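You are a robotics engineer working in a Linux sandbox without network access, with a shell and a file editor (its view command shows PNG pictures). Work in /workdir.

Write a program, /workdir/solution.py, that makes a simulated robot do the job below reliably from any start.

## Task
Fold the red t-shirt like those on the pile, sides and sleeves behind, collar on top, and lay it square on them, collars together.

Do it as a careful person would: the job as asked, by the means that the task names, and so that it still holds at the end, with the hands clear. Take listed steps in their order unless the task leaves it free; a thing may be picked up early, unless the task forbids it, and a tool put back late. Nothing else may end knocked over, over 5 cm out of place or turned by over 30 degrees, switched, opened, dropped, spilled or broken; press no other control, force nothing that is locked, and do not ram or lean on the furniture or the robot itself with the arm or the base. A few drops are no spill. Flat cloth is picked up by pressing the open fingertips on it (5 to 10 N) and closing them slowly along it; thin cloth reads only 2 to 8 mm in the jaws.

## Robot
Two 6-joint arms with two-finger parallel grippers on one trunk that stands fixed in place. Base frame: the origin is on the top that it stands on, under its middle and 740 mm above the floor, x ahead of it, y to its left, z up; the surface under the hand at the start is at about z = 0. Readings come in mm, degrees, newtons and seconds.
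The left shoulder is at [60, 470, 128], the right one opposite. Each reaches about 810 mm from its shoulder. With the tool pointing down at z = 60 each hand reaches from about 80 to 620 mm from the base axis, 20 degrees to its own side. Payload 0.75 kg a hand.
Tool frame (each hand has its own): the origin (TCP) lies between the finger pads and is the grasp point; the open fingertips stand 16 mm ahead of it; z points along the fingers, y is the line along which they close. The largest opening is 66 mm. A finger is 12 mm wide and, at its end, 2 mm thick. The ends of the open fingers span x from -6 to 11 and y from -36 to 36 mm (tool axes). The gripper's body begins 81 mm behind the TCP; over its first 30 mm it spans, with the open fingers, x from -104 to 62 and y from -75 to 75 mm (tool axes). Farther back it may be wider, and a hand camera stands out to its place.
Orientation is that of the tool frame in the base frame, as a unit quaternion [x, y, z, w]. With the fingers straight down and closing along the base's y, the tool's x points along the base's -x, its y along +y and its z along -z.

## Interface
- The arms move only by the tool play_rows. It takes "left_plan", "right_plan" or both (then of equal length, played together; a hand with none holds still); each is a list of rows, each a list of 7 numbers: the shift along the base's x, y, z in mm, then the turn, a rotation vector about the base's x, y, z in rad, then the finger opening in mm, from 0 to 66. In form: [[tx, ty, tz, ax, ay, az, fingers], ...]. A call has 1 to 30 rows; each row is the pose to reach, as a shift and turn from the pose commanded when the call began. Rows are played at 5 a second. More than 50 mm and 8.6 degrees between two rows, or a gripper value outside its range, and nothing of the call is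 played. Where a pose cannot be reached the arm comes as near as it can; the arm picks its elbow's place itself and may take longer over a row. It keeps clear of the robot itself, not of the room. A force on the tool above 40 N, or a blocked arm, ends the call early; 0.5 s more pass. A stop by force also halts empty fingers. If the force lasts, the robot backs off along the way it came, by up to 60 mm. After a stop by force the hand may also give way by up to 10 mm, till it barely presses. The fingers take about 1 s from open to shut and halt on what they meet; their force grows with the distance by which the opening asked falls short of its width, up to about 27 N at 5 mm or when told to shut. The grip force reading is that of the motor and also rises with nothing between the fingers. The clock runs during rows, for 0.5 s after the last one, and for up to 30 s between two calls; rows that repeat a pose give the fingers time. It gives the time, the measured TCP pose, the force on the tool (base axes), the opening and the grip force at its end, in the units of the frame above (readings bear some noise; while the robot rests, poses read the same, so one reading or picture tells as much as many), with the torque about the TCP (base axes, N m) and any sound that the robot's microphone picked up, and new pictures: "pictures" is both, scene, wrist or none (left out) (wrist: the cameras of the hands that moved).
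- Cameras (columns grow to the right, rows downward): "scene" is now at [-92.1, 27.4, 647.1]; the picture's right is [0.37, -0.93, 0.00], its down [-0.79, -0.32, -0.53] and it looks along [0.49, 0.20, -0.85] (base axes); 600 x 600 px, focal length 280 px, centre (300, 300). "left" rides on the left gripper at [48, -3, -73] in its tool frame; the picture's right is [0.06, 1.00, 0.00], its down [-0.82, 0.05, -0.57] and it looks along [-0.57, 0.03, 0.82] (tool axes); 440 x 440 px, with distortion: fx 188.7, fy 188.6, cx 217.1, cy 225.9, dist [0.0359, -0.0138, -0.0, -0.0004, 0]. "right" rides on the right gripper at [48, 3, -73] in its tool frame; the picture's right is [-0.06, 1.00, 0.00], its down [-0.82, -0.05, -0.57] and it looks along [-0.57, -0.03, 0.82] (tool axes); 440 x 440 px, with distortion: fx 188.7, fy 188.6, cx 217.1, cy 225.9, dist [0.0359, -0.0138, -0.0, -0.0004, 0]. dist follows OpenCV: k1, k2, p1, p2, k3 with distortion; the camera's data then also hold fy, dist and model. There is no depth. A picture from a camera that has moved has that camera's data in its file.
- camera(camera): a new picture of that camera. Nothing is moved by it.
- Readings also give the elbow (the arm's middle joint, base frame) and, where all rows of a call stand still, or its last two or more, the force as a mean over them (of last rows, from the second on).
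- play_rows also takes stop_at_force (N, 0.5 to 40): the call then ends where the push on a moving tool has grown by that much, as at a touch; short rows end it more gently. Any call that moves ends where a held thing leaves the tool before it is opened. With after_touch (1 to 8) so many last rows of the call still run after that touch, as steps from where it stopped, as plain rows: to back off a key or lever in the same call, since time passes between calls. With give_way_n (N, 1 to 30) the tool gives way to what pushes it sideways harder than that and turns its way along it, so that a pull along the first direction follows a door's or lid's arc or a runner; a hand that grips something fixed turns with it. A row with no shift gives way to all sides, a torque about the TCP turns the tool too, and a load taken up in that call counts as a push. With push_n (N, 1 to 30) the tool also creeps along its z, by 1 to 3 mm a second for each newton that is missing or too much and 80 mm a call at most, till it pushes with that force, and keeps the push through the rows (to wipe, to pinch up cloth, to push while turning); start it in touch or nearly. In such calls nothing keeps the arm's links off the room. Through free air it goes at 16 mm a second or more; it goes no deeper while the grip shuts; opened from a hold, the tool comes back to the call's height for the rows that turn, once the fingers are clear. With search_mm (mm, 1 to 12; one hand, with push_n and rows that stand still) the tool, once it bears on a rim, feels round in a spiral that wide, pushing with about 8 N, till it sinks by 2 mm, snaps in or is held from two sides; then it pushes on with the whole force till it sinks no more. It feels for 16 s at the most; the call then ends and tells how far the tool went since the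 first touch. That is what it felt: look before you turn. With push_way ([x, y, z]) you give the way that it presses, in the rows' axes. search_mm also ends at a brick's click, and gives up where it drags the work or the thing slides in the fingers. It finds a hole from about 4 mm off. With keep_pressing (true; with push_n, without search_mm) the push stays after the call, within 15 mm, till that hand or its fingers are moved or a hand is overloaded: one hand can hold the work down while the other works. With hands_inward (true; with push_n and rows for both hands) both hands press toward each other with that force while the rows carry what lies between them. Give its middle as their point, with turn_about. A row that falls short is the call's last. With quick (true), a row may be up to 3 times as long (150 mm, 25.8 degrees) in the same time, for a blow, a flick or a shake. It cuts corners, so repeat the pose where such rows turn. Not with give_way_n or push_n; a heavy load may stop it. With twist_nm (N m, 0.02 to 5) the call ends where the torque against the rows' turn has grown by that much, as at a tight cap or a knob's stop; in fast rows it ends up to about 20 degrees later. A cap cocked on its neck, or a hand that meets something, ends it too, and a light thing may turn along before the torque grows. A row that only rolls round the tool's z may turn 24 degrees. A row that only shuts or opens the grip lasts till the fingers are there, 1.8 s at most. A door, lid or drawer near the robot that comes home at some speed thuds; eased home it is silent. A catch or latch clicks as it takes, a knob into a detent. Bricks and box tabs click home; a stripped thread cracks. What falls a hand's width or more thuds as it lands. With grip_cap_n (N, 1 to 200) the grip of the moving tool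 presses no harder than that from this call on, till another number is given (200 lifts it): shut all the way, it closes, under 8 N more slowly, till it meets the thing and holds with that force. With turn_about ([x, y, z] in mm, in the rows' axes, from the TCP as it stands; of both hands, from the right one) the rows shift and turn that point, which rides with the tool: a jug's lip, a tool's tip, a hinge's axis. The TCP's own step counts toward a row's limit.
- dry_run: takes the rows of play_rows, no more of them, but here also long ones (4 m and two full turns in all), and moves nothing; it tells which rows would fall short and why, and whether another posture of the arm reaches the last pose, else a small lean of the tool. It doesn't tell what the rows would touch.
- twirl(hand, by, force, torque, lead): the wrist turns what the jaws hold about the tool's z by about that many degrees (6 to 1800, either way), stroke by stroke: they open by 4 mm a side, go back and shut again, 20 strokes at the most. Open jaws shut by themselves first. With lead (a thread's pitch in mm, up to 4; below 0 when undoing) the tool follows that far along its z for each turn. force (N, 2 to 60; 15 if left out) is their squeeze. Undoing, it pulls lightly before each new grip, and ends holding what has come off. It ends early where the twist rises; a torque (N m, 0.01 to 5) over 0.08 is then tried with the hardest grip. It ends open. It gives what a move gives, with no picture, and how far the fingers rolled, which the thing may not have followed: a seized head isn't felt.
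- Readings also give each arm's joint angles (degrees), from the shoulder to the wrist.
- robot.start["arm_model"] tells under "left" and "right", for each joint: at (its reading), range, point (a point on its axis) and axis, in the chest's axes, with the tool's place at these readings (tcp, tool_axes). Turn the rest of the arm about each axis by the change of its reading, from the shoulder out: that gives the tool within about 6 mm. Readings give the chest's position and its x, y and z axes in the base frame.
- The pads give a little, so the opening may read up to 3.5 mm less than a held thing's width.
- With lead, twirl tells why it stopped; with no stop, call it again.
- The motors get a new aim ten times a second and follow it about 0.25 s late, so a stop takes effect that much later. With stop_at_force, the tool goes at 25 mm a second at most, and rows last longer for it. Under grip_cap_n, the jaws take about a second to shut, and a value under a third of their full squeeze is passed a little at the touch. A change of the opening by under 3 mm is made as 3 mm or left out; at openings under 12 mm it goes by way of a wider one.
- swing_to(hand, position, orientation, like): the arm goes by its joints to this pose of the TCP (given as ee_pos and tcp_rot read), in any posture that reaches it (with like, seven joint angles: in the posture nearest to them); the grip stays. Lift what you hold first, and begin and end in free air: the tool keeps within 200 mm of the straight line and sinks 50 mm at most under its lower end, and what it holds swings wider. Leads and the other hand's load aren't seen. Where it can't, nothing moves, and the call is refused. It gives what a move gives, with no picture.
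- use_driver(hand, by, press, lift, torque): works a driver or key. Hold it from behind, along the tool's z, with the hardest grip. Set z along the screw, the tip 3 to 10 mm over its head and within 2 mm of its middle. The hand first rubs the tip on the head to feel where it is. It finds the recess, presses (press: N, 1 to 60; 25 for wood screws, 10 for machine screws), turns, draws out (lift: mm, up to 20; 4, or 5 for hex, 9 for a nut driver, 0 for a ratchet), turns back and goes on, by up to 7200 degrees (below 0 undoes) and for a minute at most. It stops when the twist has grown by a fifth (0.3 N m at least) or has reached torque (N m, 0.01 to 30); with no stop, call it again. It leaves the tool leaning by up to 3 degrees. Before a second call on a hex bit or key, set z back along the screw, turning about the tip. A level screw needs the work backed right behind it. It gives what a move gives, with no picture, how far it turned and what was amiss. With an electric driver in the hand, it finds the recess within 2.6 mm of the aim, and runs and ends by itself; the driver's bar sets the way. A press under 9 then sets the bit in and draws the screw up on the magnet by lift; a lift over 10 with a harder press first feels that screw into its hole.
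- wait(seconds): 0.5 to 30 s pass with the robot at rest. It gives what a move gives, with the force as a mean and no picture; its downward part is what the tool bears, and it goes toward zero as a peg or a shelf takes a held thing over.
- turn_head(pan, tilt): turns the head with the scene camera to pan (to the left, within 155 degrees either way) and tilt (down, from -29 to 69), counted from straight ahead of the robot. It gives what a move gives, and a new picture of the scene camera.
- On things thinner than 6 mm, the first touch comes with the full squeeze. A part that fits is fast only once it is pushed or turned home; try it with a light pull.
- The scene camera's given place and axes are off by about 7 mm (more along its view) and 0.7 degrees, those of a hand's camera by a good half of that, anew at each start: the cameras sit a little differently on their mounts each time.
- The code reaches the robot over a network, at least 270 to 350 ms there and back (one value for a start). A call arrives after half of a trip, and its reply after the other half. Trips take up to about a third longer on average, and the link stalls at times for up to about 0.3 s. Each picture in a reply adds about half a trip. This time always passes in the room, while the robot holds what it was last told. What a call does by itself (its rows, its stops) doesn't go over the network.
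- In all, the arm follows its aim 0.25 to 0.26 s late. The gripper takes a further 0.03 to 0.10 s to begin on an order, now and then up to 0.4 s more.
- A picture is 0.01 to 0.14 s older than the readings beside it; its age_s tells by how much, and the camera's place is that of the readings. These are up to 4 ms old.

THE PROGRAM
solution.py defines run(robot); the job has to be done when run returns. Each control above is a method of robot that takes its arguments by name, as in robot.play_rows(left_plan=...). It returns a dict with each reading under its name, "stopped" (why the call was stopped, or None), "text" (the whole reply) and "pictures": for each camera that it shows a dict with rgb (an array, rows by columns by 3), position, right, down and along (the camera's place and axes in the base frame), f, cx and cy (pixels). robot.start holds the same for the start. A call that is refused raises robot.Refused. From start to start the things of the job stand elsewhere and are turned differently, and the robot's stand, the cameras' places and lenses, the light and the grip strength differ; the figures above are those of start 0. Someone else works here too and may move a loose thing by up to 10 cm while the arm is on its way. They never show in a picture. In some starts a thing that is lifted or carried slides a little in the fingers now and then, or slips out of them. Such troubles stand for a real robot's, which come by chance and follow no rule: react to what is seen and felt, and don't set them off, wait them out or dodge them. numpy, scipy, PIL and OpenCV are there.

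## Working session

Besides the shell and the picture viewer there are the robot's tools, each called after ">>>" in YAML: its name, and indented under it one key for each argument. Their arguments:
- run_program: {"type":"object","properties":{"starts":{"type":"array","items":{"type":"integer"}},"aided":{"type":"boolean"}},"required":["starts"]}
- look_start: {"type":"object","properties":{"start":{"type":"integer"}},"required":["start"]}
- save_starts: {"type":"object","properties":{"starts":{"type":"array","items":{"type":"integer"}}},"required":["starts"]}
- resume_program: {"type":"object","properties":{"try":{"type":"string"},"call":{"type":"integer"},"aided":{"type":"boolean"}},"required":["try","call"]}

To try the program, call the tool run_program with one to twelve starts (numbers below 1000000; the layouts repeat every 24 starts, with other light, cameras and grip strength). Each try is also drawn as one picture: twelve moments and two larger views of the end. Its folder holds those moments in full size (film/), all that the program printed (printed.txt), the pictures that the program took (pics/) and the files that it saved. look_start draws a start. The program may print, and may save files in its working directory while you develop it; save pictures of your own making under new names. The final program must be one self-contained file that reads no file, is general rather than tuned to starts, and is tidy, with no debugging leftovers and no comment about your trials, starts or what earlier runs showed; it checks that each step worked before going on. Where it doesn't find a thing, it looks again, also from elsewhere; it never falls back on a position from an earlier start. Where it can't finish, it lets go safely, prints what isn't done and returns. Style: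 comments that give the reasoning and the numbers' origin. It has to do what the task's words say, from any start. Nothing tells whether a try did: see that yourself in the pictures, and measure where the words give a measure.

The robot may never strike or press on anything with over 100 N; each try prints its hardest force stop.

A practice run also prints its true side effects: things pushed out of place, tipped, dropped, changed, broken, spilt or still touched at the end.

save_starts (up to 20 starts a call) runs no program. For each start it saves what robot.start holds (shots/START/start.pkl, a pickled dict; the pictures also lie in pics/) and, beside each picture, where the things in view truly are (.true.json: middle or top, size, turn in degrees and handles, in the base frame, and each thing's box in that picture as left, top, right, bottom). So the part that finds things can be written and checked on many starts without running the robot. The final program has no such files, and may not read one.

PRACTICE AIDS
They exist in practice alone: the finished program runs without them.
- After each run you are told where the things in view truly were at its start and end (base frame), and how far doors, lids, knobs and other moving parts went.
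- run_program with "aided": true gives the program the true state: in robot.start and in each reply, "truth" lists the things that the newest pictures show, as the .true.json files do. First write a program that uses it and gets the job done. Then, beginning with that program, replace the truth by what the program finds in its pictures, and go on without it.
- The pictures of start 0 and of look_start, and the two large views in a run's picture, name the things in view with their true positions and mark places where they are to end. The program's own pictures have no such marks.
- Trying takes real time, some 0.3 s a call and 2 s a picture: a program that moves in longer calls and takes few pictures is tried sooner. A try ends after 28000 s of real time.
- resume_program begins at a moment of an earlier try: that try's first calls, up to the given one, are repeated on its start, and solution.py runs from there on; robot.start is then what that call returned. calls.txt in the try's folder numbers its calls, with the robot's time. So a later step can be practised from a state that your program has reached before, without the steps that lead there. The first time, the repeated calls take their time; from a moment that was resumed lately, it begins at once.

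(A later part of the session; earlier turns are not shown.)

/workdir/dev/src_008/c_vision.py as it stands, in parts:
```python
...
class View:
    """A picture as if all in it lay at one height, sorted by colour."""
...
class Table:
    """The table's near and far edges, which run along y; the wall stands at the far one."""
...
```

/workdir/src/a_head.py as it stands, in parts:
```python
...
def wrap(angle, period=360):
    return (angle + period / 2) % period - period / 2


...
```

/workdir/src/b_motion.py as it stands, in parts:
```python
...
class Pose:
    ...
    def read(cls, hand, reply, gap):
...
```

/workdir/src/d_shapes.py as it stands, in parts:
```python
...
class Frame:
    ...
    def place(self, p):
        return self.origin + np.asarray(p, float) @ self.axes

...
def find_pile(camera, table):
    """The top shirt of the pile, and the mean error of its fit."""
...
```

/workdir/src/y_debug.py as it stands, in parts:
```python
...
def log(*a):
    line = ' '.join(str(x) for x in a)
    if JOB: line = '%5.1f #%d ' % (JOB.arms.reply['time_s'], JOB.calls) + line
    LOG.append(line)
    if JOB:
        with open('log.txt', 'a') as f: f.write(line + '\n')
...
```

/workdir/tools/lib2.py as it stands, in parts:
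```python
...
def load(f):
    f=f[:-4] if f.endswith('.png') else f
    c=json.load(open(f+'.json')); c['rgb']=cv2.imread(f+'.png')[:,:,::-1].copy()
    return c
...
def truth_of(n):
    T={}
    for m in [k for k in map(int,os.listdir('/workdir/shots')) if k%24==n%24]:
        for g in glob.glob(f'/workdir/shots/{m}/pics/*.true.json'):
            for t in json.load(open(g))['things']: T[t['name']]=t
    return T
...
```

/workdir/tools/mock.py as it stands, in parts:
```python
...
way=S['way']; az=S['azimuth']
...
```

View /workdir/out/a.png

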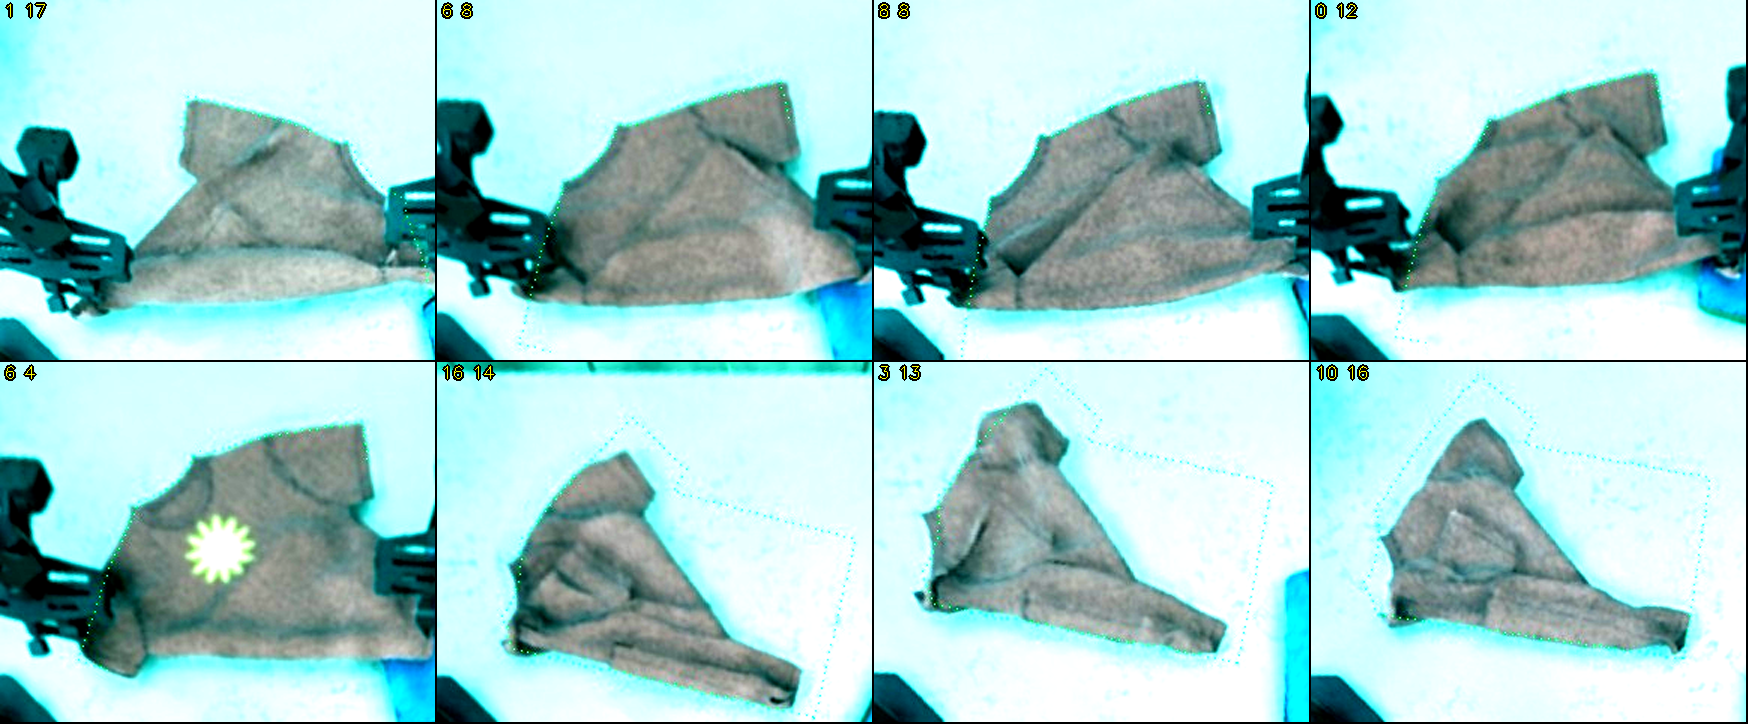

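```bash
cd /workdir; python3 - <<'E'
exec(open('tools/lib2.py').read())
for s in (1,8,16):
    fs=sorted(glob.glob(f'runs/010_start{s}/pics/*scene.png'))
    tab=Table(View(load(fs[1])))
    out=[]
    for f in fs[1:]:
        p,e=find_pile(load(f),tab)
        if p: out.append(f"{os.path.basename(f)[:3]}:{p.place([108,0]).round().astype(int).tolist()},{p.angle:.0f}/{e:.0f}")
    print(s,' '.join(out))
E
cut -c1-170 runs/010_start8/log.txt; grep -B1 -A3 -h "stopped" runs/010_start6/log.txt runs/010_start4/log.txt | cut -c1-220; ls runs/010_start8/pics | grep png | tr '\n' ' '
```

```text
1 001:[117, -178],-167/2 002:[117, -178],-167/2 006:[117, -178],-167/2 010:[117, -178],-167/3 015:[117, -177],-168/3 017:[116, -178],-167/3 021:[116, -178],-167/2 025:[117, -177],-168/3 027:[117, -177],-168/3 033:[95, -202],-165/2 041:[95, -202],-165/2 046:[95, -202],-165/2 048:[95, -202],-165/2
8 001:[139, -191],-160/1 002:[140, -192],-160/1 006:[139, -192],-160/1 010:[137, -192],-160/2 012:[135, -204],-162/2 018:[135, -204],-161/2 022:[133, -205],-161/2 024:[134, -205],-162/2 030:[135, -204],-162/2 034:[134, -205],-162/2 036:[131, -214],-164/2
16 001:[102, -186],152/2 002:[102, -186],152/2 008:[102, -185],152/2 012:[95, -182],-29/4 014:[102, -185],152/2 018:[102, -186],152/2 022:[102, -185],152/3 027:[98, -202],151/3 032:[98, -202],151/1 033:[91, -199],-30/4 035:[98, -202],151/1
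  0.0 #0 layout 8 key 6
  0.0 #0 {'hem_hand': 'right', 'flap_closing': 90}
  3.4 #2 table -126.0 632.0 pile [ 241. -154.] -160 1.4
  6.0 #3 pinch left [ 65. 269.] closing -110 yaw -20 [-7.  2.] guess [0. 0.] shift [-14.  -4.]
 13.4 #4 pinched real 95 l [ 63. 267.   3.] F[-1. -1.  9.] w4.5/2.7
 20.2 #5 trailed real 165 l [286. 482. 129.] F[8. 0. 3.] w2.5/24.8 [[264, 286, 2], [273, 98, 2], [323, 135, 9], [285, 482, 134]] [286.0, 366.0, 2.0] 153.0
 23.1 #6 pinch right [251. 102.] closing 63 yaw -37 [-17.  13.] guess [-5. -2.] shift [-11.  -2.]
 30.5 #7 pinched real 261 r [251. 108.   0.] F[-1. -2.  8.] w5.2/4.5
 36.1 #8 across 381 real 331 l [196. 332.  39.] F[ 5. -6. -0.] w2.5/25.4 r [194. -58.  26.] F[ 3. 11. -3.] w4.7/2.9 [[312, 60, 2], [196, -77, 2], [518, 35, 5], [196, 330,
 36.1 #8 top [431. 271.] -132 4.2 1.0 1.5
 36.1 #8 SETBACK the shirt did not open
 43.6 #11 pinch left [518.  35.] closing 143 yaw -89 [  0. -21.] guess [-10.  -3.] shift [-22.  -7.]
 47.2 #12 pinched real 386 l [515.  29.   7.] F[ 8. -8. 10.] w2.9/25.0
 55.0 #14 trailed real 466 l [295. 485. 130.] F[ 1. -1.  4.] w2.7/24.6 [[363, 33, 9], [333, 241, 2], [282, 485, 127], [263, 119, 7]] [319.0, 365.0, 5.0] 145.0
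 57.8 #15 pinch right [369.  56.] closing 120 yaw 30 [12.  7.] guess [-11.  -2.] shift [-11.  -2.]
 65.2 #16 pinched real 563 r [366.  62.   3.] F[-2. -2. 10.] w4.0/5.6
 70.9 #17 across 430 real 623 l [189. 333.  40.] F[ 5. -5. -0.] w2.7/24.9 r [ 200. -104.   66.] F[ 4. 11. -3.] w3.6/4.8 [[192, -108, 70], [379, 75, 18], [179, 330, 37], [
 70.9 #17 top [359. 273.] -130 1.2 1.0 2.2
 70.9 #17 SETBACK the shirt lies the wrong way up
 78.2 #20 pinch left [455.  31.] closing 143 yaw -127 [-4. -6.] guess [-21.  -6.] shift [-23.  -2.]
 82.0 #21 pinched real 690 l [456.  31.   4.] F[-2.  2. 10.] w3.4/24.4
 89.9 #23 trailed real 778 l [289. 483. 132.] F[ 4. -1.  4.] w3.2/24.8 [[299, 319, 7], [328, 104, 2], [265, 105, 1], [265, 483, 137]] [258.0, 342.0, 2.0] 155.0
 92.8 #24 pinch right [408. 113.] closing 140 yaw 50 [18. 21.] guess [-11.  -2.] shift [-13.   2.]
 96.0 #25 pinched real 863 r [404. 121.   7.] F[-7. -9.  9.] w3.9/25.0
101.6 #26 across 384 real 927 l [197. 331.  33.] F[ 5. -6. -1.] w3.2/25.2 r [200. -66.  20.] F[ 4. 12. -4.] w3.6/24.4 [[392, 85, 2], [219, -82, 2], [303, -54, 1], [175, 3
101.6 #26 top [182. 212.] -7 4.7 1.0 10.9
101.6 #26 SETBACK the shirt did not open
107.7 #28 pinch right [517.  34.] closing -219 yaw 51 [18. 22.] guess [  1. -11.] shift [ -5. -15.]
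109.3 #29 stopped stopped in row 3 (right hand): the force on the tool passed its limit at 40 N (the readings are from after the stop); the commanded pose is now the measured one ['stops so far: 1, the hardest at 40 N', 
109.3 #29 pinched real 1063 r [514.  31.   3.] F[-12. -13.  -1.] w47.5/0.0
109.3 #29 SETBACK the fingers did not get down to the cloth
--
129.9 #35 pinch right [464.  79.] closing 256 yaw 28 [31. 16.] guess [ 4. -1.] shift [2. 5.]
132.1 #36 stopped stopped in row 6 (left hand): the force on the tool passed its limit at 51 N (the readings are from after the stop); the commanded pose is now the measured one ['stops so far: 1, the hardest at 51 N', '
132.1 #36 pinched real 1233 l [454. 395.   7.] F[-4.  1.  5.] w40.3/0.0 r [465.  83.   3.] F[-4. -8. -2.] w39.5/0.3
132.1 #36 SETBACK the fingers did not get down to the cloth
000_left.png 000_right.png 000_scene.png 001_scene.png 002_scene.png 003_left.png 006_scene.png 007_right.png 010_scene.png 012_scene.png 013_left.png 018_scene.png 019_right.png 022_scene.png 024_scene.png 025_left.png 030_scene.png 031_right.png 034_scene.png 036_scene.png 
```

```bash
cd /workdir; awk '/^--- (4|7|8|12) /{p=1} /^--- (5|9|13) /{p=0} p' runs/010_start8/texts.txt | cut -c1-330; echo; awk '/^--- 36 /{p=1} /^--- 37 /{p=0} p' runs/010_start4/texts.txt | cut -c1-330; grep -h pinched runs/010_*/log.txt | awk '{print $1,$3,$6,$NF}' | wc -l; python3 - <<'E'
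import glob,re
for d in sorted(glob.glob('/workdir/runs/010_*')):
    L=open(d+'/log.txt').read().split('\n'); out=[]
    for a,b in zip(L,L[1:]):
        if ' pinch ' in a and 'pinched' in b:
            z=re.findall(r'\[([^\]]*)\] F',b)[0].split()[-1]
            out.append('%.1f z%s %s'%(float(b.split()[0])-float(a.split()[0]),z,b.split()[-1]))
    print(d[-2:],' | '.join(out))
E
```

```text
--- 4 play_rows
left joints allow a turn about the tool's z of: [230.0, -110.0]
--- 7 play_rows
right joints allow a turn about the tool's z of: [70.0, -270.0]
--- 8 play_rows
left joints allow a turn about the tool's z of: [220.0, -120.0]
right joints allow a turn about the tool's z of: [100.0, -250.0]
--- 12 play_rows
left joints allow a turn about the tool's z of: [120.0, -230.0]

--- 36 play_rows
left joints allow a turn about the tool's z of: [170.0, -180.0]
right joints allow a turn about the tool's z of: [130.0, -210.0]
stops so far: 1, the hardest at 51 N
stopped in row 6 (left hand): the force on the tool passed its limit at 51 N (the readings are from after the stop); the commanded pose is now the measured one
87
t0 3.3 z-0. w2.5/26.7 | 3.6 z11. w2.5/27.8 | 7.5 z3. w6.2/7.3 | 7.7 z8. w3.0/6.7 | 3.7 z0. w2.8/26.7 | 7.5 z5. w2.8/12.5
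t1 4.3 z4. w2.9/33.0 | 3.4 z6. w2.5/32.5 | 3.7 z3. w3.2/32.7 | 3.9 z6. w2.9/33.2 | 7.5 z1. w5.2/7.3 | 3.7 z5. w6.7/21.0 | 7.5 z3. w0.0/18.1 | 3.4 z3. w1.6/32.8 | 3.5 z3. w3.1/33.4
10 7.5 z3. w4.0/3.6 | 3.3 z6. w2.9/27.0 | 7.4 z3. w3.4/4.2 | 7.7 z6. w4.0/6.4 | 3.3 z2. w3.1/27.0 | 3.7 z2. w2.9/26.8 | 7.5 z2. w4.1/8.8 | 3.6 z-1. w0.0/19.5 | 3.7 z-1. w0.0/19.2
13 3.3 z1. w2.3/31.4 | 3.5 z3. w3.3/31.0 | 3.2 z1. w2.6/30.6 | 3.3 z1. w2.3/30.7 | 3.3 z2. w2.3/31.1 | 3.9 z1. w2.6/30.8 | 3.6 z1. w2.3/31.1 | 4.2 z3. w3.3/30.9 | 4.1 z1. w3.3/31.1
16 7.5 z1. w2.9/5.8 | 4.6 z-0. w4.3/19.7 | 3.8 z2. w2.9/33.4 | 3.4 z5. w3.5/33.0 | 3.3 z0. w3.4/33.3 | 3.3 z1. w2.8/32.9 | 3.6 z-2. w0.0/19.1 | 3.4 z-2. w0.0/22.6
17 7.6 z4. w5.2/3.5 | 4.0 z4. w3.8/20.5 | 7.5 z4. w3.1/8.0 | 7.5 z8. w5.9/2.7 | 3.1 z3. w3.1/21.1
t3 7.5 z2. w3.2/3.7 | 3.5 z15. w3.2/32.9 | 3.3 z4. w2.3/33.1 | 3.3 z10. w2.5/32.5 | 3.5 z3. w3.2/33.0 | 3.5 z2. w0.0/24.3 | 3.5 z2. w0.0/23.8
t4 4.0 z0. w2.3/30.0 | 4.0 z1. w3.4/32.8 | 3.2 z2. w2.7/33.2 | 7.4 z3. w3.6/5.0 | 7.4 z2. w3.4/8.1 | 3.2 z2. w3.4/32.9 | 7.5 z-1. w4.0/7.6 | 3.5 z6. w0.0/19.7
t6 7.5 z8. w3.0/12.0 | 4.1 z-2. w3.6/28.0 | 4.1 z9. w3.2/27.6 | 7.4 z2. w4.0/10.3 | 3.8 z9. w2.6/28.2 | 7.4 z4. w4.5/6.0
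t7 7.5 z2. w4.0/10.2 | 7.4 z10. w4.0/6.3 | 7.4 z2. w4.8/8.2 | 7.5 z5. w3.4/11.7 | 3.6 z4. w3.2/28.2
t8 7.4 z3. w4.5/2.7 | 7.4 z0. w5.2/4.5 | 3.6 z7. w2.9/25.0 | 7.4 z3. w4.0/5.6 | 3.8 z4. w3.4/24.4 | 3.2 z7. w3.9/25.0
t9 3.8 z4. w2.2/27.3 | 7.4 z8. w6.2/3.6 | 4.0 z2. w3.1/27.3 | 3.6 z4. w2.2/27.2 | 7.4 z4. w4.0/3.8 | 3.9 z10. w4.4/26.9 | 3.5 z4. w2.2/26.9
```

```bash
cd /workdir; python3 - <<'E'
exec(open('tools/lib2.py').read())
FAR={13:520,20:520,2:570,4:570,9:570,12:570,16:570,0:670,3:670,11:670,17:670,21:670}
for n in range(24):
    T=truth_of(n); b=T['folded blue t-shirt']; c=np.array(b['centre'][:2]); a=b['yaw']+90
    P=np.array([c+sx*114*way(a)+sy*95*way(a+90) for sx in(-1,1) for sy in(-1,1)])
    left=P[np.argmax(P[:,1])]
    o=[(k.split()[-1],[int(v) for v in t['centre'][:2]],int(t['size'][0])) for k,t in T.items() if 'shirt' not in k]
    print(n,FAR.get(n,620),c.astype(int),int(wrap(a,180)),'leftmost',left.astype(int),'x',int(P[:,0].min()),int(P[:,0].max()),o)
E
cat tools/mock.py
```

```text
0 670 [ 255 -141] -9 leftmost [157 -29] x 127 382 [('bottle', [600, -510], 80), ('soap', [610, -400], 84), ('bowl', [540, 650], 220)]
1 620 [ 118 -197] 11 leftmost [211 -81] x -12 248 [('bottle', [550, -560], 80), ('soap', [560, -450], 84), ('bowl', [490, 600], 220)]
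2 570 [ 176 -184] 26 leftmost [236 -48] x 31 320 [('bottle', [500, -510], 80), ('soap', [510, -400], 84), ('bowl', [440, 650], 220)]
3 670 [ 182 -163] -2 leftmost [ 71 -64] x 64 299 [('bottle', [600, -510], 80), ('soap', [610, -400], 84), ('bowl', [540, 650], 220)]
4 570 [  79 -213] -7 leftmost [ -22 -104] x -45 203 [('bottle', [500, -510], 80), ('soap', [510, -400], 84)]
import sys,os,json,pickle,numpy as np,cv2,math,time
from scipy.spatial.transform import Rotation as Rot
os.makedirs('/tmp/mock',exist_ok=True); os.chdir('/tmp/mock')
if os.path.exists('log.txt'): os.remove('log.txt')
S={}; exec(compile(open('/workdir/solution.py').read(),'/workdir/solution.py','exec'),S)
B={}; exec(open('/workdir/dev/base1.py').read(),B)
FAR=float(sys.argv[1]) if len(sys.argv)>1 else 620
PILE=[float(x) for x in sys.argv[2:5]] or [150,-180,10]
G=S['GRID']; paint=S['paint']; Frame=S['Frame']
scene=json.load(open('/workdir/runs/007_start9/pics/001_scene.json'))
def load(f):
    c=json.load(open(f+'.json')); c['rgb']=cv2.imread(f+'.png')[:,:,::-1].copy(); return c
T9=S['Table'](S['View'](load('/workdir/runs/007_start9/pics/001_scene')))
def mask(n,dx=0,dy=0):
    m=S['View'](load(f'/workdir/runs/007_start9/pics/{n}_scene'),3,T9).cloth
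    return np.roll(m,(-dx//2,-dy//2),(0,1))
class Mock:
    class Refused(Exception): pass
    def __init__(s):
        st=pickle.load(open('/workdir/shots/9/start.pkl','rb')); s.wcam={h:st['pictures'][h] for h in('left','right')}
        s.p={h:np.array(st[h+'_ee_pos']) for h in s.wcam}; s.R={h:Rot.from_quat(st[h+'_tcp_rot']) for h in s.wcam}
        s.rel={h:{k:s.R[h].inv().apply(np.array(s.wcam[h][k])-(s.p[h] if k=='position' else 0)) for k in('position','right','down','along')} for h in s.wcam}
        s.g={h:66 for h in s.wcam}; s.t=0; s.cloth=mask('001'); s.sun=None; s.start=s.reply(['scene'])
    def render(s,cam):
        tex=np.full(G.shape[:2]+(3,),200,np.uint8); tex[G[...,0]>FAR]=(150,140,120); tex[G[...,0]<FAR-750]=(160,100,100)
        tex[s.cloth]=(150,55,55)
        if s.sun is not None: tex[np.linalg.norm(G-s.sun,axis=-1)<35]=(210,180,80)
        n=600 if 'dist' not in cam or cam['dist'] is None else 440
        u,v=np.meshgrid(np.arange(n),np.arange(n)); x=(u-cam['cx'])/cam['f']; y=(v-cam['cy'])/cam['f']
        d=np.array(cam['along'])+x[...,None]*np.array(cam['right'])+y[...,None]*np.array(cam['down']); p=np.array(cam['position'])
        def lay(tex,z,border):
            P=p+d*((z-p[2])/np.minimum(d[...,2],-1e-3))[...,None]; c=np.clip(S['to_cell'](P),-99,9999).astype(np.float32)
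            return cv2.remap(tex,c[...,0],c[...,1],cv2.INTER_LINEAR,borderValue=border)
        im=lay(tex,3,(150,140,120))
        f=Frame(np.array(PILE[:2])+108*S['way'](PILE[2]),PILE[2]+180)
        if p[2]>45: im[lay(paint(f.place(S['FOLDED'])).astype(np.uint8),40,0)>0]=(60,100,180)
        if p[2]>65 and getattr(s,'top',None) is not None: im[lay(s.top.astype(np.uint8),58,0)>0]=(150,55,55)
        return dict(cam,rgb=im)
    def reply(s,pics=()):
        r=dict(time_s=s.t,stopped=None,text='',pictures={})
        for h in s.p:
            r.update({h+'_ee_pos':s.p[h].tolist(),h+'_tcp_rot':s.R[h].as_quat().tolist(),h+'_grip_width':s.g[h] or 2.0,h+'_force':[0,0,0],h+'_finger_force':0})
        for n in pics:
            cam=scene if n=='scene' else dict(s.wcam[n],**{k:s.R[n].apply(v)+(s.p[n] if k=='position' else 0) for k,v in s.rel[n].items()})
            r['pictures'][n]=s.render(cam)
        return r
    def turn_head(s,pan,tilt): s.t+=1.5; return s.reply(['scene'])
    def camera(s,camera): return s.reply([camera])
    def wait(s,seconds): s.t+=seconds; return s.reply()
    def play_rows(s,left_plan=None,right_plan=None,pictures=None,quick=False,**kw):
        plans={h:p for h,p in(('left',left_plan),('right',right_plan)) if p}
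        p0=dict(s.p);R0=dict(s.R); n=len(next(iter(plans.values()))); assert 1<=n<=30
        k=3 if quick else 1; worst={}
        def note(key,val):
            if key not in worst or val<worst[key][0]: worst[key]=(val,i,{h:s.p[h].round().tolist() for h in plans})
        for i in range(n):
            for h,pl in plans.items():
                p=p0[h]+pl[i][:3]; R=Rot.from_rotvec(pl[i][3:6])*R0[h]
                assert np.linalg.norm(p-s.p[h])<=50*k and np.degrees((R*s.R[h].inv()).magnitude())<=8.6*k,(h,i,p,s.p[h])
                s.p[h],s.R[h],s.g[h]=p,R,pl[i][6]; assert 0<=pl[i][6]<=66
                q=B['ik'](h,p,R)
                if q is None: note(h+' UNREACHABLE',-1)
                else:
                    if q[4]<12: note(h+' wrist near straight',q[4])
                    if q[4]>122 or abs(q[5])>172 or abs(q[3])>80 or not -100<q[1]<68 or q[2]>172: note(h+' joints %s'%q.round(),-1)
            r=s.reply(); P={h:S['Pose'].read(h,r,0) for h in s.p}
            for h in plans:
                room=P[h].margins(P[h].lean[None],FAR)[1][0]
                if room<10: note(h+' room',round(room))
            if P['left'].gap_to(P['right'])<15: note('hands',round(P['left'].gap_to(P['right'])))
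        for key,v in list(worst.items())[:4]: S['log']('   !!',key,v)
        if n>=29: S['log']('   .. rows',n)
        s.t+=n/5+0.9
        return s.reply({None:[],'scene':['scene'],'wrist':list(plans),'both':['scene',*plans]}[pictures])
m=Mock(); st=S['state']; N=[0]
way=S['way']; az=S['azimuth']
if os.environ.get('FORCE'): S['FORCE']=eval(os.environ['FORCE'])
def state(job,tag,*hands):
    st(job,tag,*hands); L,R=job.place_of('left')[:2],job.place_of('right')[:2]; tag=tag.split()[0]
    side=1 if S['VARIANT'].get('hem_hand','left')=='left' else -1; mid=(L+R)/2; h=az(L-R)
    if tag=='trailed': m.cloth=mask('006',-40,20)
    if tag=='across':
        N[0]+=1; m.sun=None
        if N[0]==1: m.cloth=paint(Frame(mid-[130,0],0).place(S['SHIRT']))&(G[...,0]>mid[0]-10)
        else:
            f=Frame([0,0],136*side); hold=f.place([423,-86*side]); f=Frame((L if side>0 else R)-hold,f.angle)
            m.cloth=paint(f.place(S['SHIRT']))&(G[...,0]>mid[0]-10); m.sun=f.place(S['PRINT'])
    if tag=='laid':
        f=Frame(mid,h+90-90*side); m.f=Frame(f.place([-228,-side*86]),f.angle); m.sun=None
        m.cloth=paint(m.f.place(S['ONE_SIDE_IN']*[1,side]))
    if tag=='flap': m.cloth=paint(m.f.place(S['STRIP']))
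    if tag=='halved':
        a=m.f.angle+90+90*side; m.cloth=paint(Frame(mid-25*way(a),a).place(S['FOLDED']))
    if tag=='placed':
        m.cloth=np.zeros_like(m.cloth); m.top=paint(Frame(mid+36*way(h-90),h+90).place(S['FOLDED']))
    if 'scene' in job.arms.reply['pictures']: job.arms.reply=m.reply(['scene'])
S['state']=state
t0=time.time()
try: S['run'](m)
finally: print(open('log.txt').read()); print('cpu',time.time()-t0)Traceback (most recent call last):
  File "<stdin>", line 4, in <module>
KeyError: 'folded blue t-shirt'
```

```bash
cd /workdir; python3 - <<'E'
exec(open('tools/lib2.py').read())
FAR={13:520,20:520,2:570,4:570,9:570,12:570,16:570,0:670,3:670,11:670,17:670,21:670}
for n in range(24):
    T=truth_of(n); b=T.get('folded blue t-shirt') or T.get('folded green t-shirt')
    if not b: print(n,FAR.get(n,620),'pile unseen',list(T)); continue
    c=np.array(b['centre'][:2]); a=b['yaw']+90
    P=np.array([c+sx*114*way(a)+sy*95*way(a+90) for sx in(-1,1) for sy in(-1,1)])
    left=P[np.argmax(P[:,1])]
    o=[(k.split()[-1],[int(v) for v in t['centre'][:2]]) for k,t in T.items() if 'bowl' in k]
    print(n,FAR.get(n,620),c.astype(int),int(wrap(a,180)),'leftmost',left.astype(int),'x',int(P[:,0].min()),int(P[:,0].max()),o)
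E
```

```text
0 670 [ 255 -141] -9 leftmost [157 -29] x 127 382 [('bowl', [540, 650])]
1 620 [ 118 -197] 11 leftmost [211 -81] x -12 248 [('bowl', [490, 600])]
2 570 [ 176 -184] 26 leftmost [236 -48] x 31 320 [('bowl', [440, 650])]
3 670 [ 182 -163] -2 leftmost [ 71 -64] x 64 299 [('bowl', [540, 650])]
4 570 [  79 -213] -7 leftmost [ -22 -104] x -45 203 []
5 620 pile unseen ['red t-shirt', 'softener bottle', 'laundry soap']
6 620 [ 215 -131] 14 leftmost [302 -11] x 81 348 [('bowl', [490, 650])]
7 620 pile unseen ['red t-shirt', 'softener bottle', 'laundry soap', 'plastic bowl']
8 620 [ 134 -191] 19 leftmost [210 -64] x -4 272 [('bowl', [490, 700])]
9 570 pile unseen ['red t-shirt', 'softener bottle', 'laundry soap', 'plastic bowl']
10 620 [  70 -214] 2 leftmost [ 180 -115] x -47 187 []
11 670 [  78 -225] 3 leftmost [ 186 -124] x -40 196 [('bowl', [540, 650])]
12 570 pile unseen ['red t-shirt', 'softener bottle', 'laundry soap', 'plastic bowl']
13 520 pile unseen ['red t-shirt', 'softener bottle', 'laundry soap', 'plastic bowl']
14 620 [ 185 -183] 23 leftmost [252 -51] x 42 327 [('bowl', [490, 700])]
15 620 [ 213 -150] 9 leftmost [310 -38] x 85 340 []
16 570 [ 107 -203] -28 leftmost [ 50 -65] x -38 252 []
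17 670 [243 -93] -23 leftmost [175  38] x 100 385 [('bowl', [540, 650])]
18 620 [ 138 -198] 22 leftmost [208 -67] x -3 279 [('bowl', [490, 600])]
19 620 pile unseen ['red t-shirt', 'softener bottle', 'laundry soap', 'plastic bowl']
20 520 pile unseen ['red t-shirt', 'softener bottle', 'laundry soap', 'plastic bowl']
21 670 [ 208 -114] 2 leftmost [318 -15] x 90 325 [('bowl', [540, 650])]
22 620 pile unseen ['red t-shirt', 'softener bottle', 'laundry soap', 'plastic bowl']
23 620 [ 104 -200] 21 leftmost [176 -70] x -36 244 [('bowl', [490, 600])]
```

```bash
cd /workdir; for f in runs/010_start{7,9,13,17}/log.txt; do grep -h table $f; done; grep -h "pile" runs/007_start{19,22,7,9}/printed.txt runs/006_start22/printed.txt runs/008_start13/printed.txt 2>/dev/null | head -8; python3 - <<'E'
exec(open('tools/lib2.py').read())
for n in (5,7,9,12,13,19,20,22):
    T=truth_of(n); print(n,T['plastic bowl']['centre'] if 'plastic bowl' in T else None)
    for m in [k for k in map(int,os.listdir('/workdir/shots')) if k%24==n]:
        c=load(f'shots/{m}/pics/000_scene'); 
        try:
            p,e=find_pile(c,Table(View(c))); 
            if p: print('   ',m,p.place([108,0]).round(),round(wrap(p.angle+180)),round(e,1))
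        except Exception as x: print('   ',m,x)
E
```

```text
  3.2 #2 table -128.0 610.0 pile [ 138. -236.] -176 2.1
  3.4 #2 table -186.0 560.0 pile [ 186. -197.] 178 1.1
  3.2 #2 table -218.0 514.0 pile [ 166. -228.] 162 1.1
  3.3 #2 table -74.0 670.0 pile [ 337. -134.] 157 1.3
5 None
    5 [239. -75.] -24 1.5
7 [490.0, 600.0, 48.0]
    7 [  26. -241.] 3 2.3
9 [440.0, 650.0, 48.0]
    9 [  83. -194.] -2 1.1
12 [440.0, 650.0, 48.0]
    12 [  46. -223.] 10 1.4
13 [390.0, 600.0, 48.0]
    13 [  61. -192.] -19 1.1
19 [490.0, 700.0, 48.0]
    19 [  53. -187.] -18 1.3
    1003 [  63. -189.] -17 1.5
20 [390.0, 600.0, 48.0]
    1004 [ -14. -226.] -19 1.1
    20 [  -0. -216.] -18 1.3
22 [490.0, 700.0, 48.0]
    1006 [  90. -183.] -3 1.3
    22 [  88. -165.] -2 1.3
```

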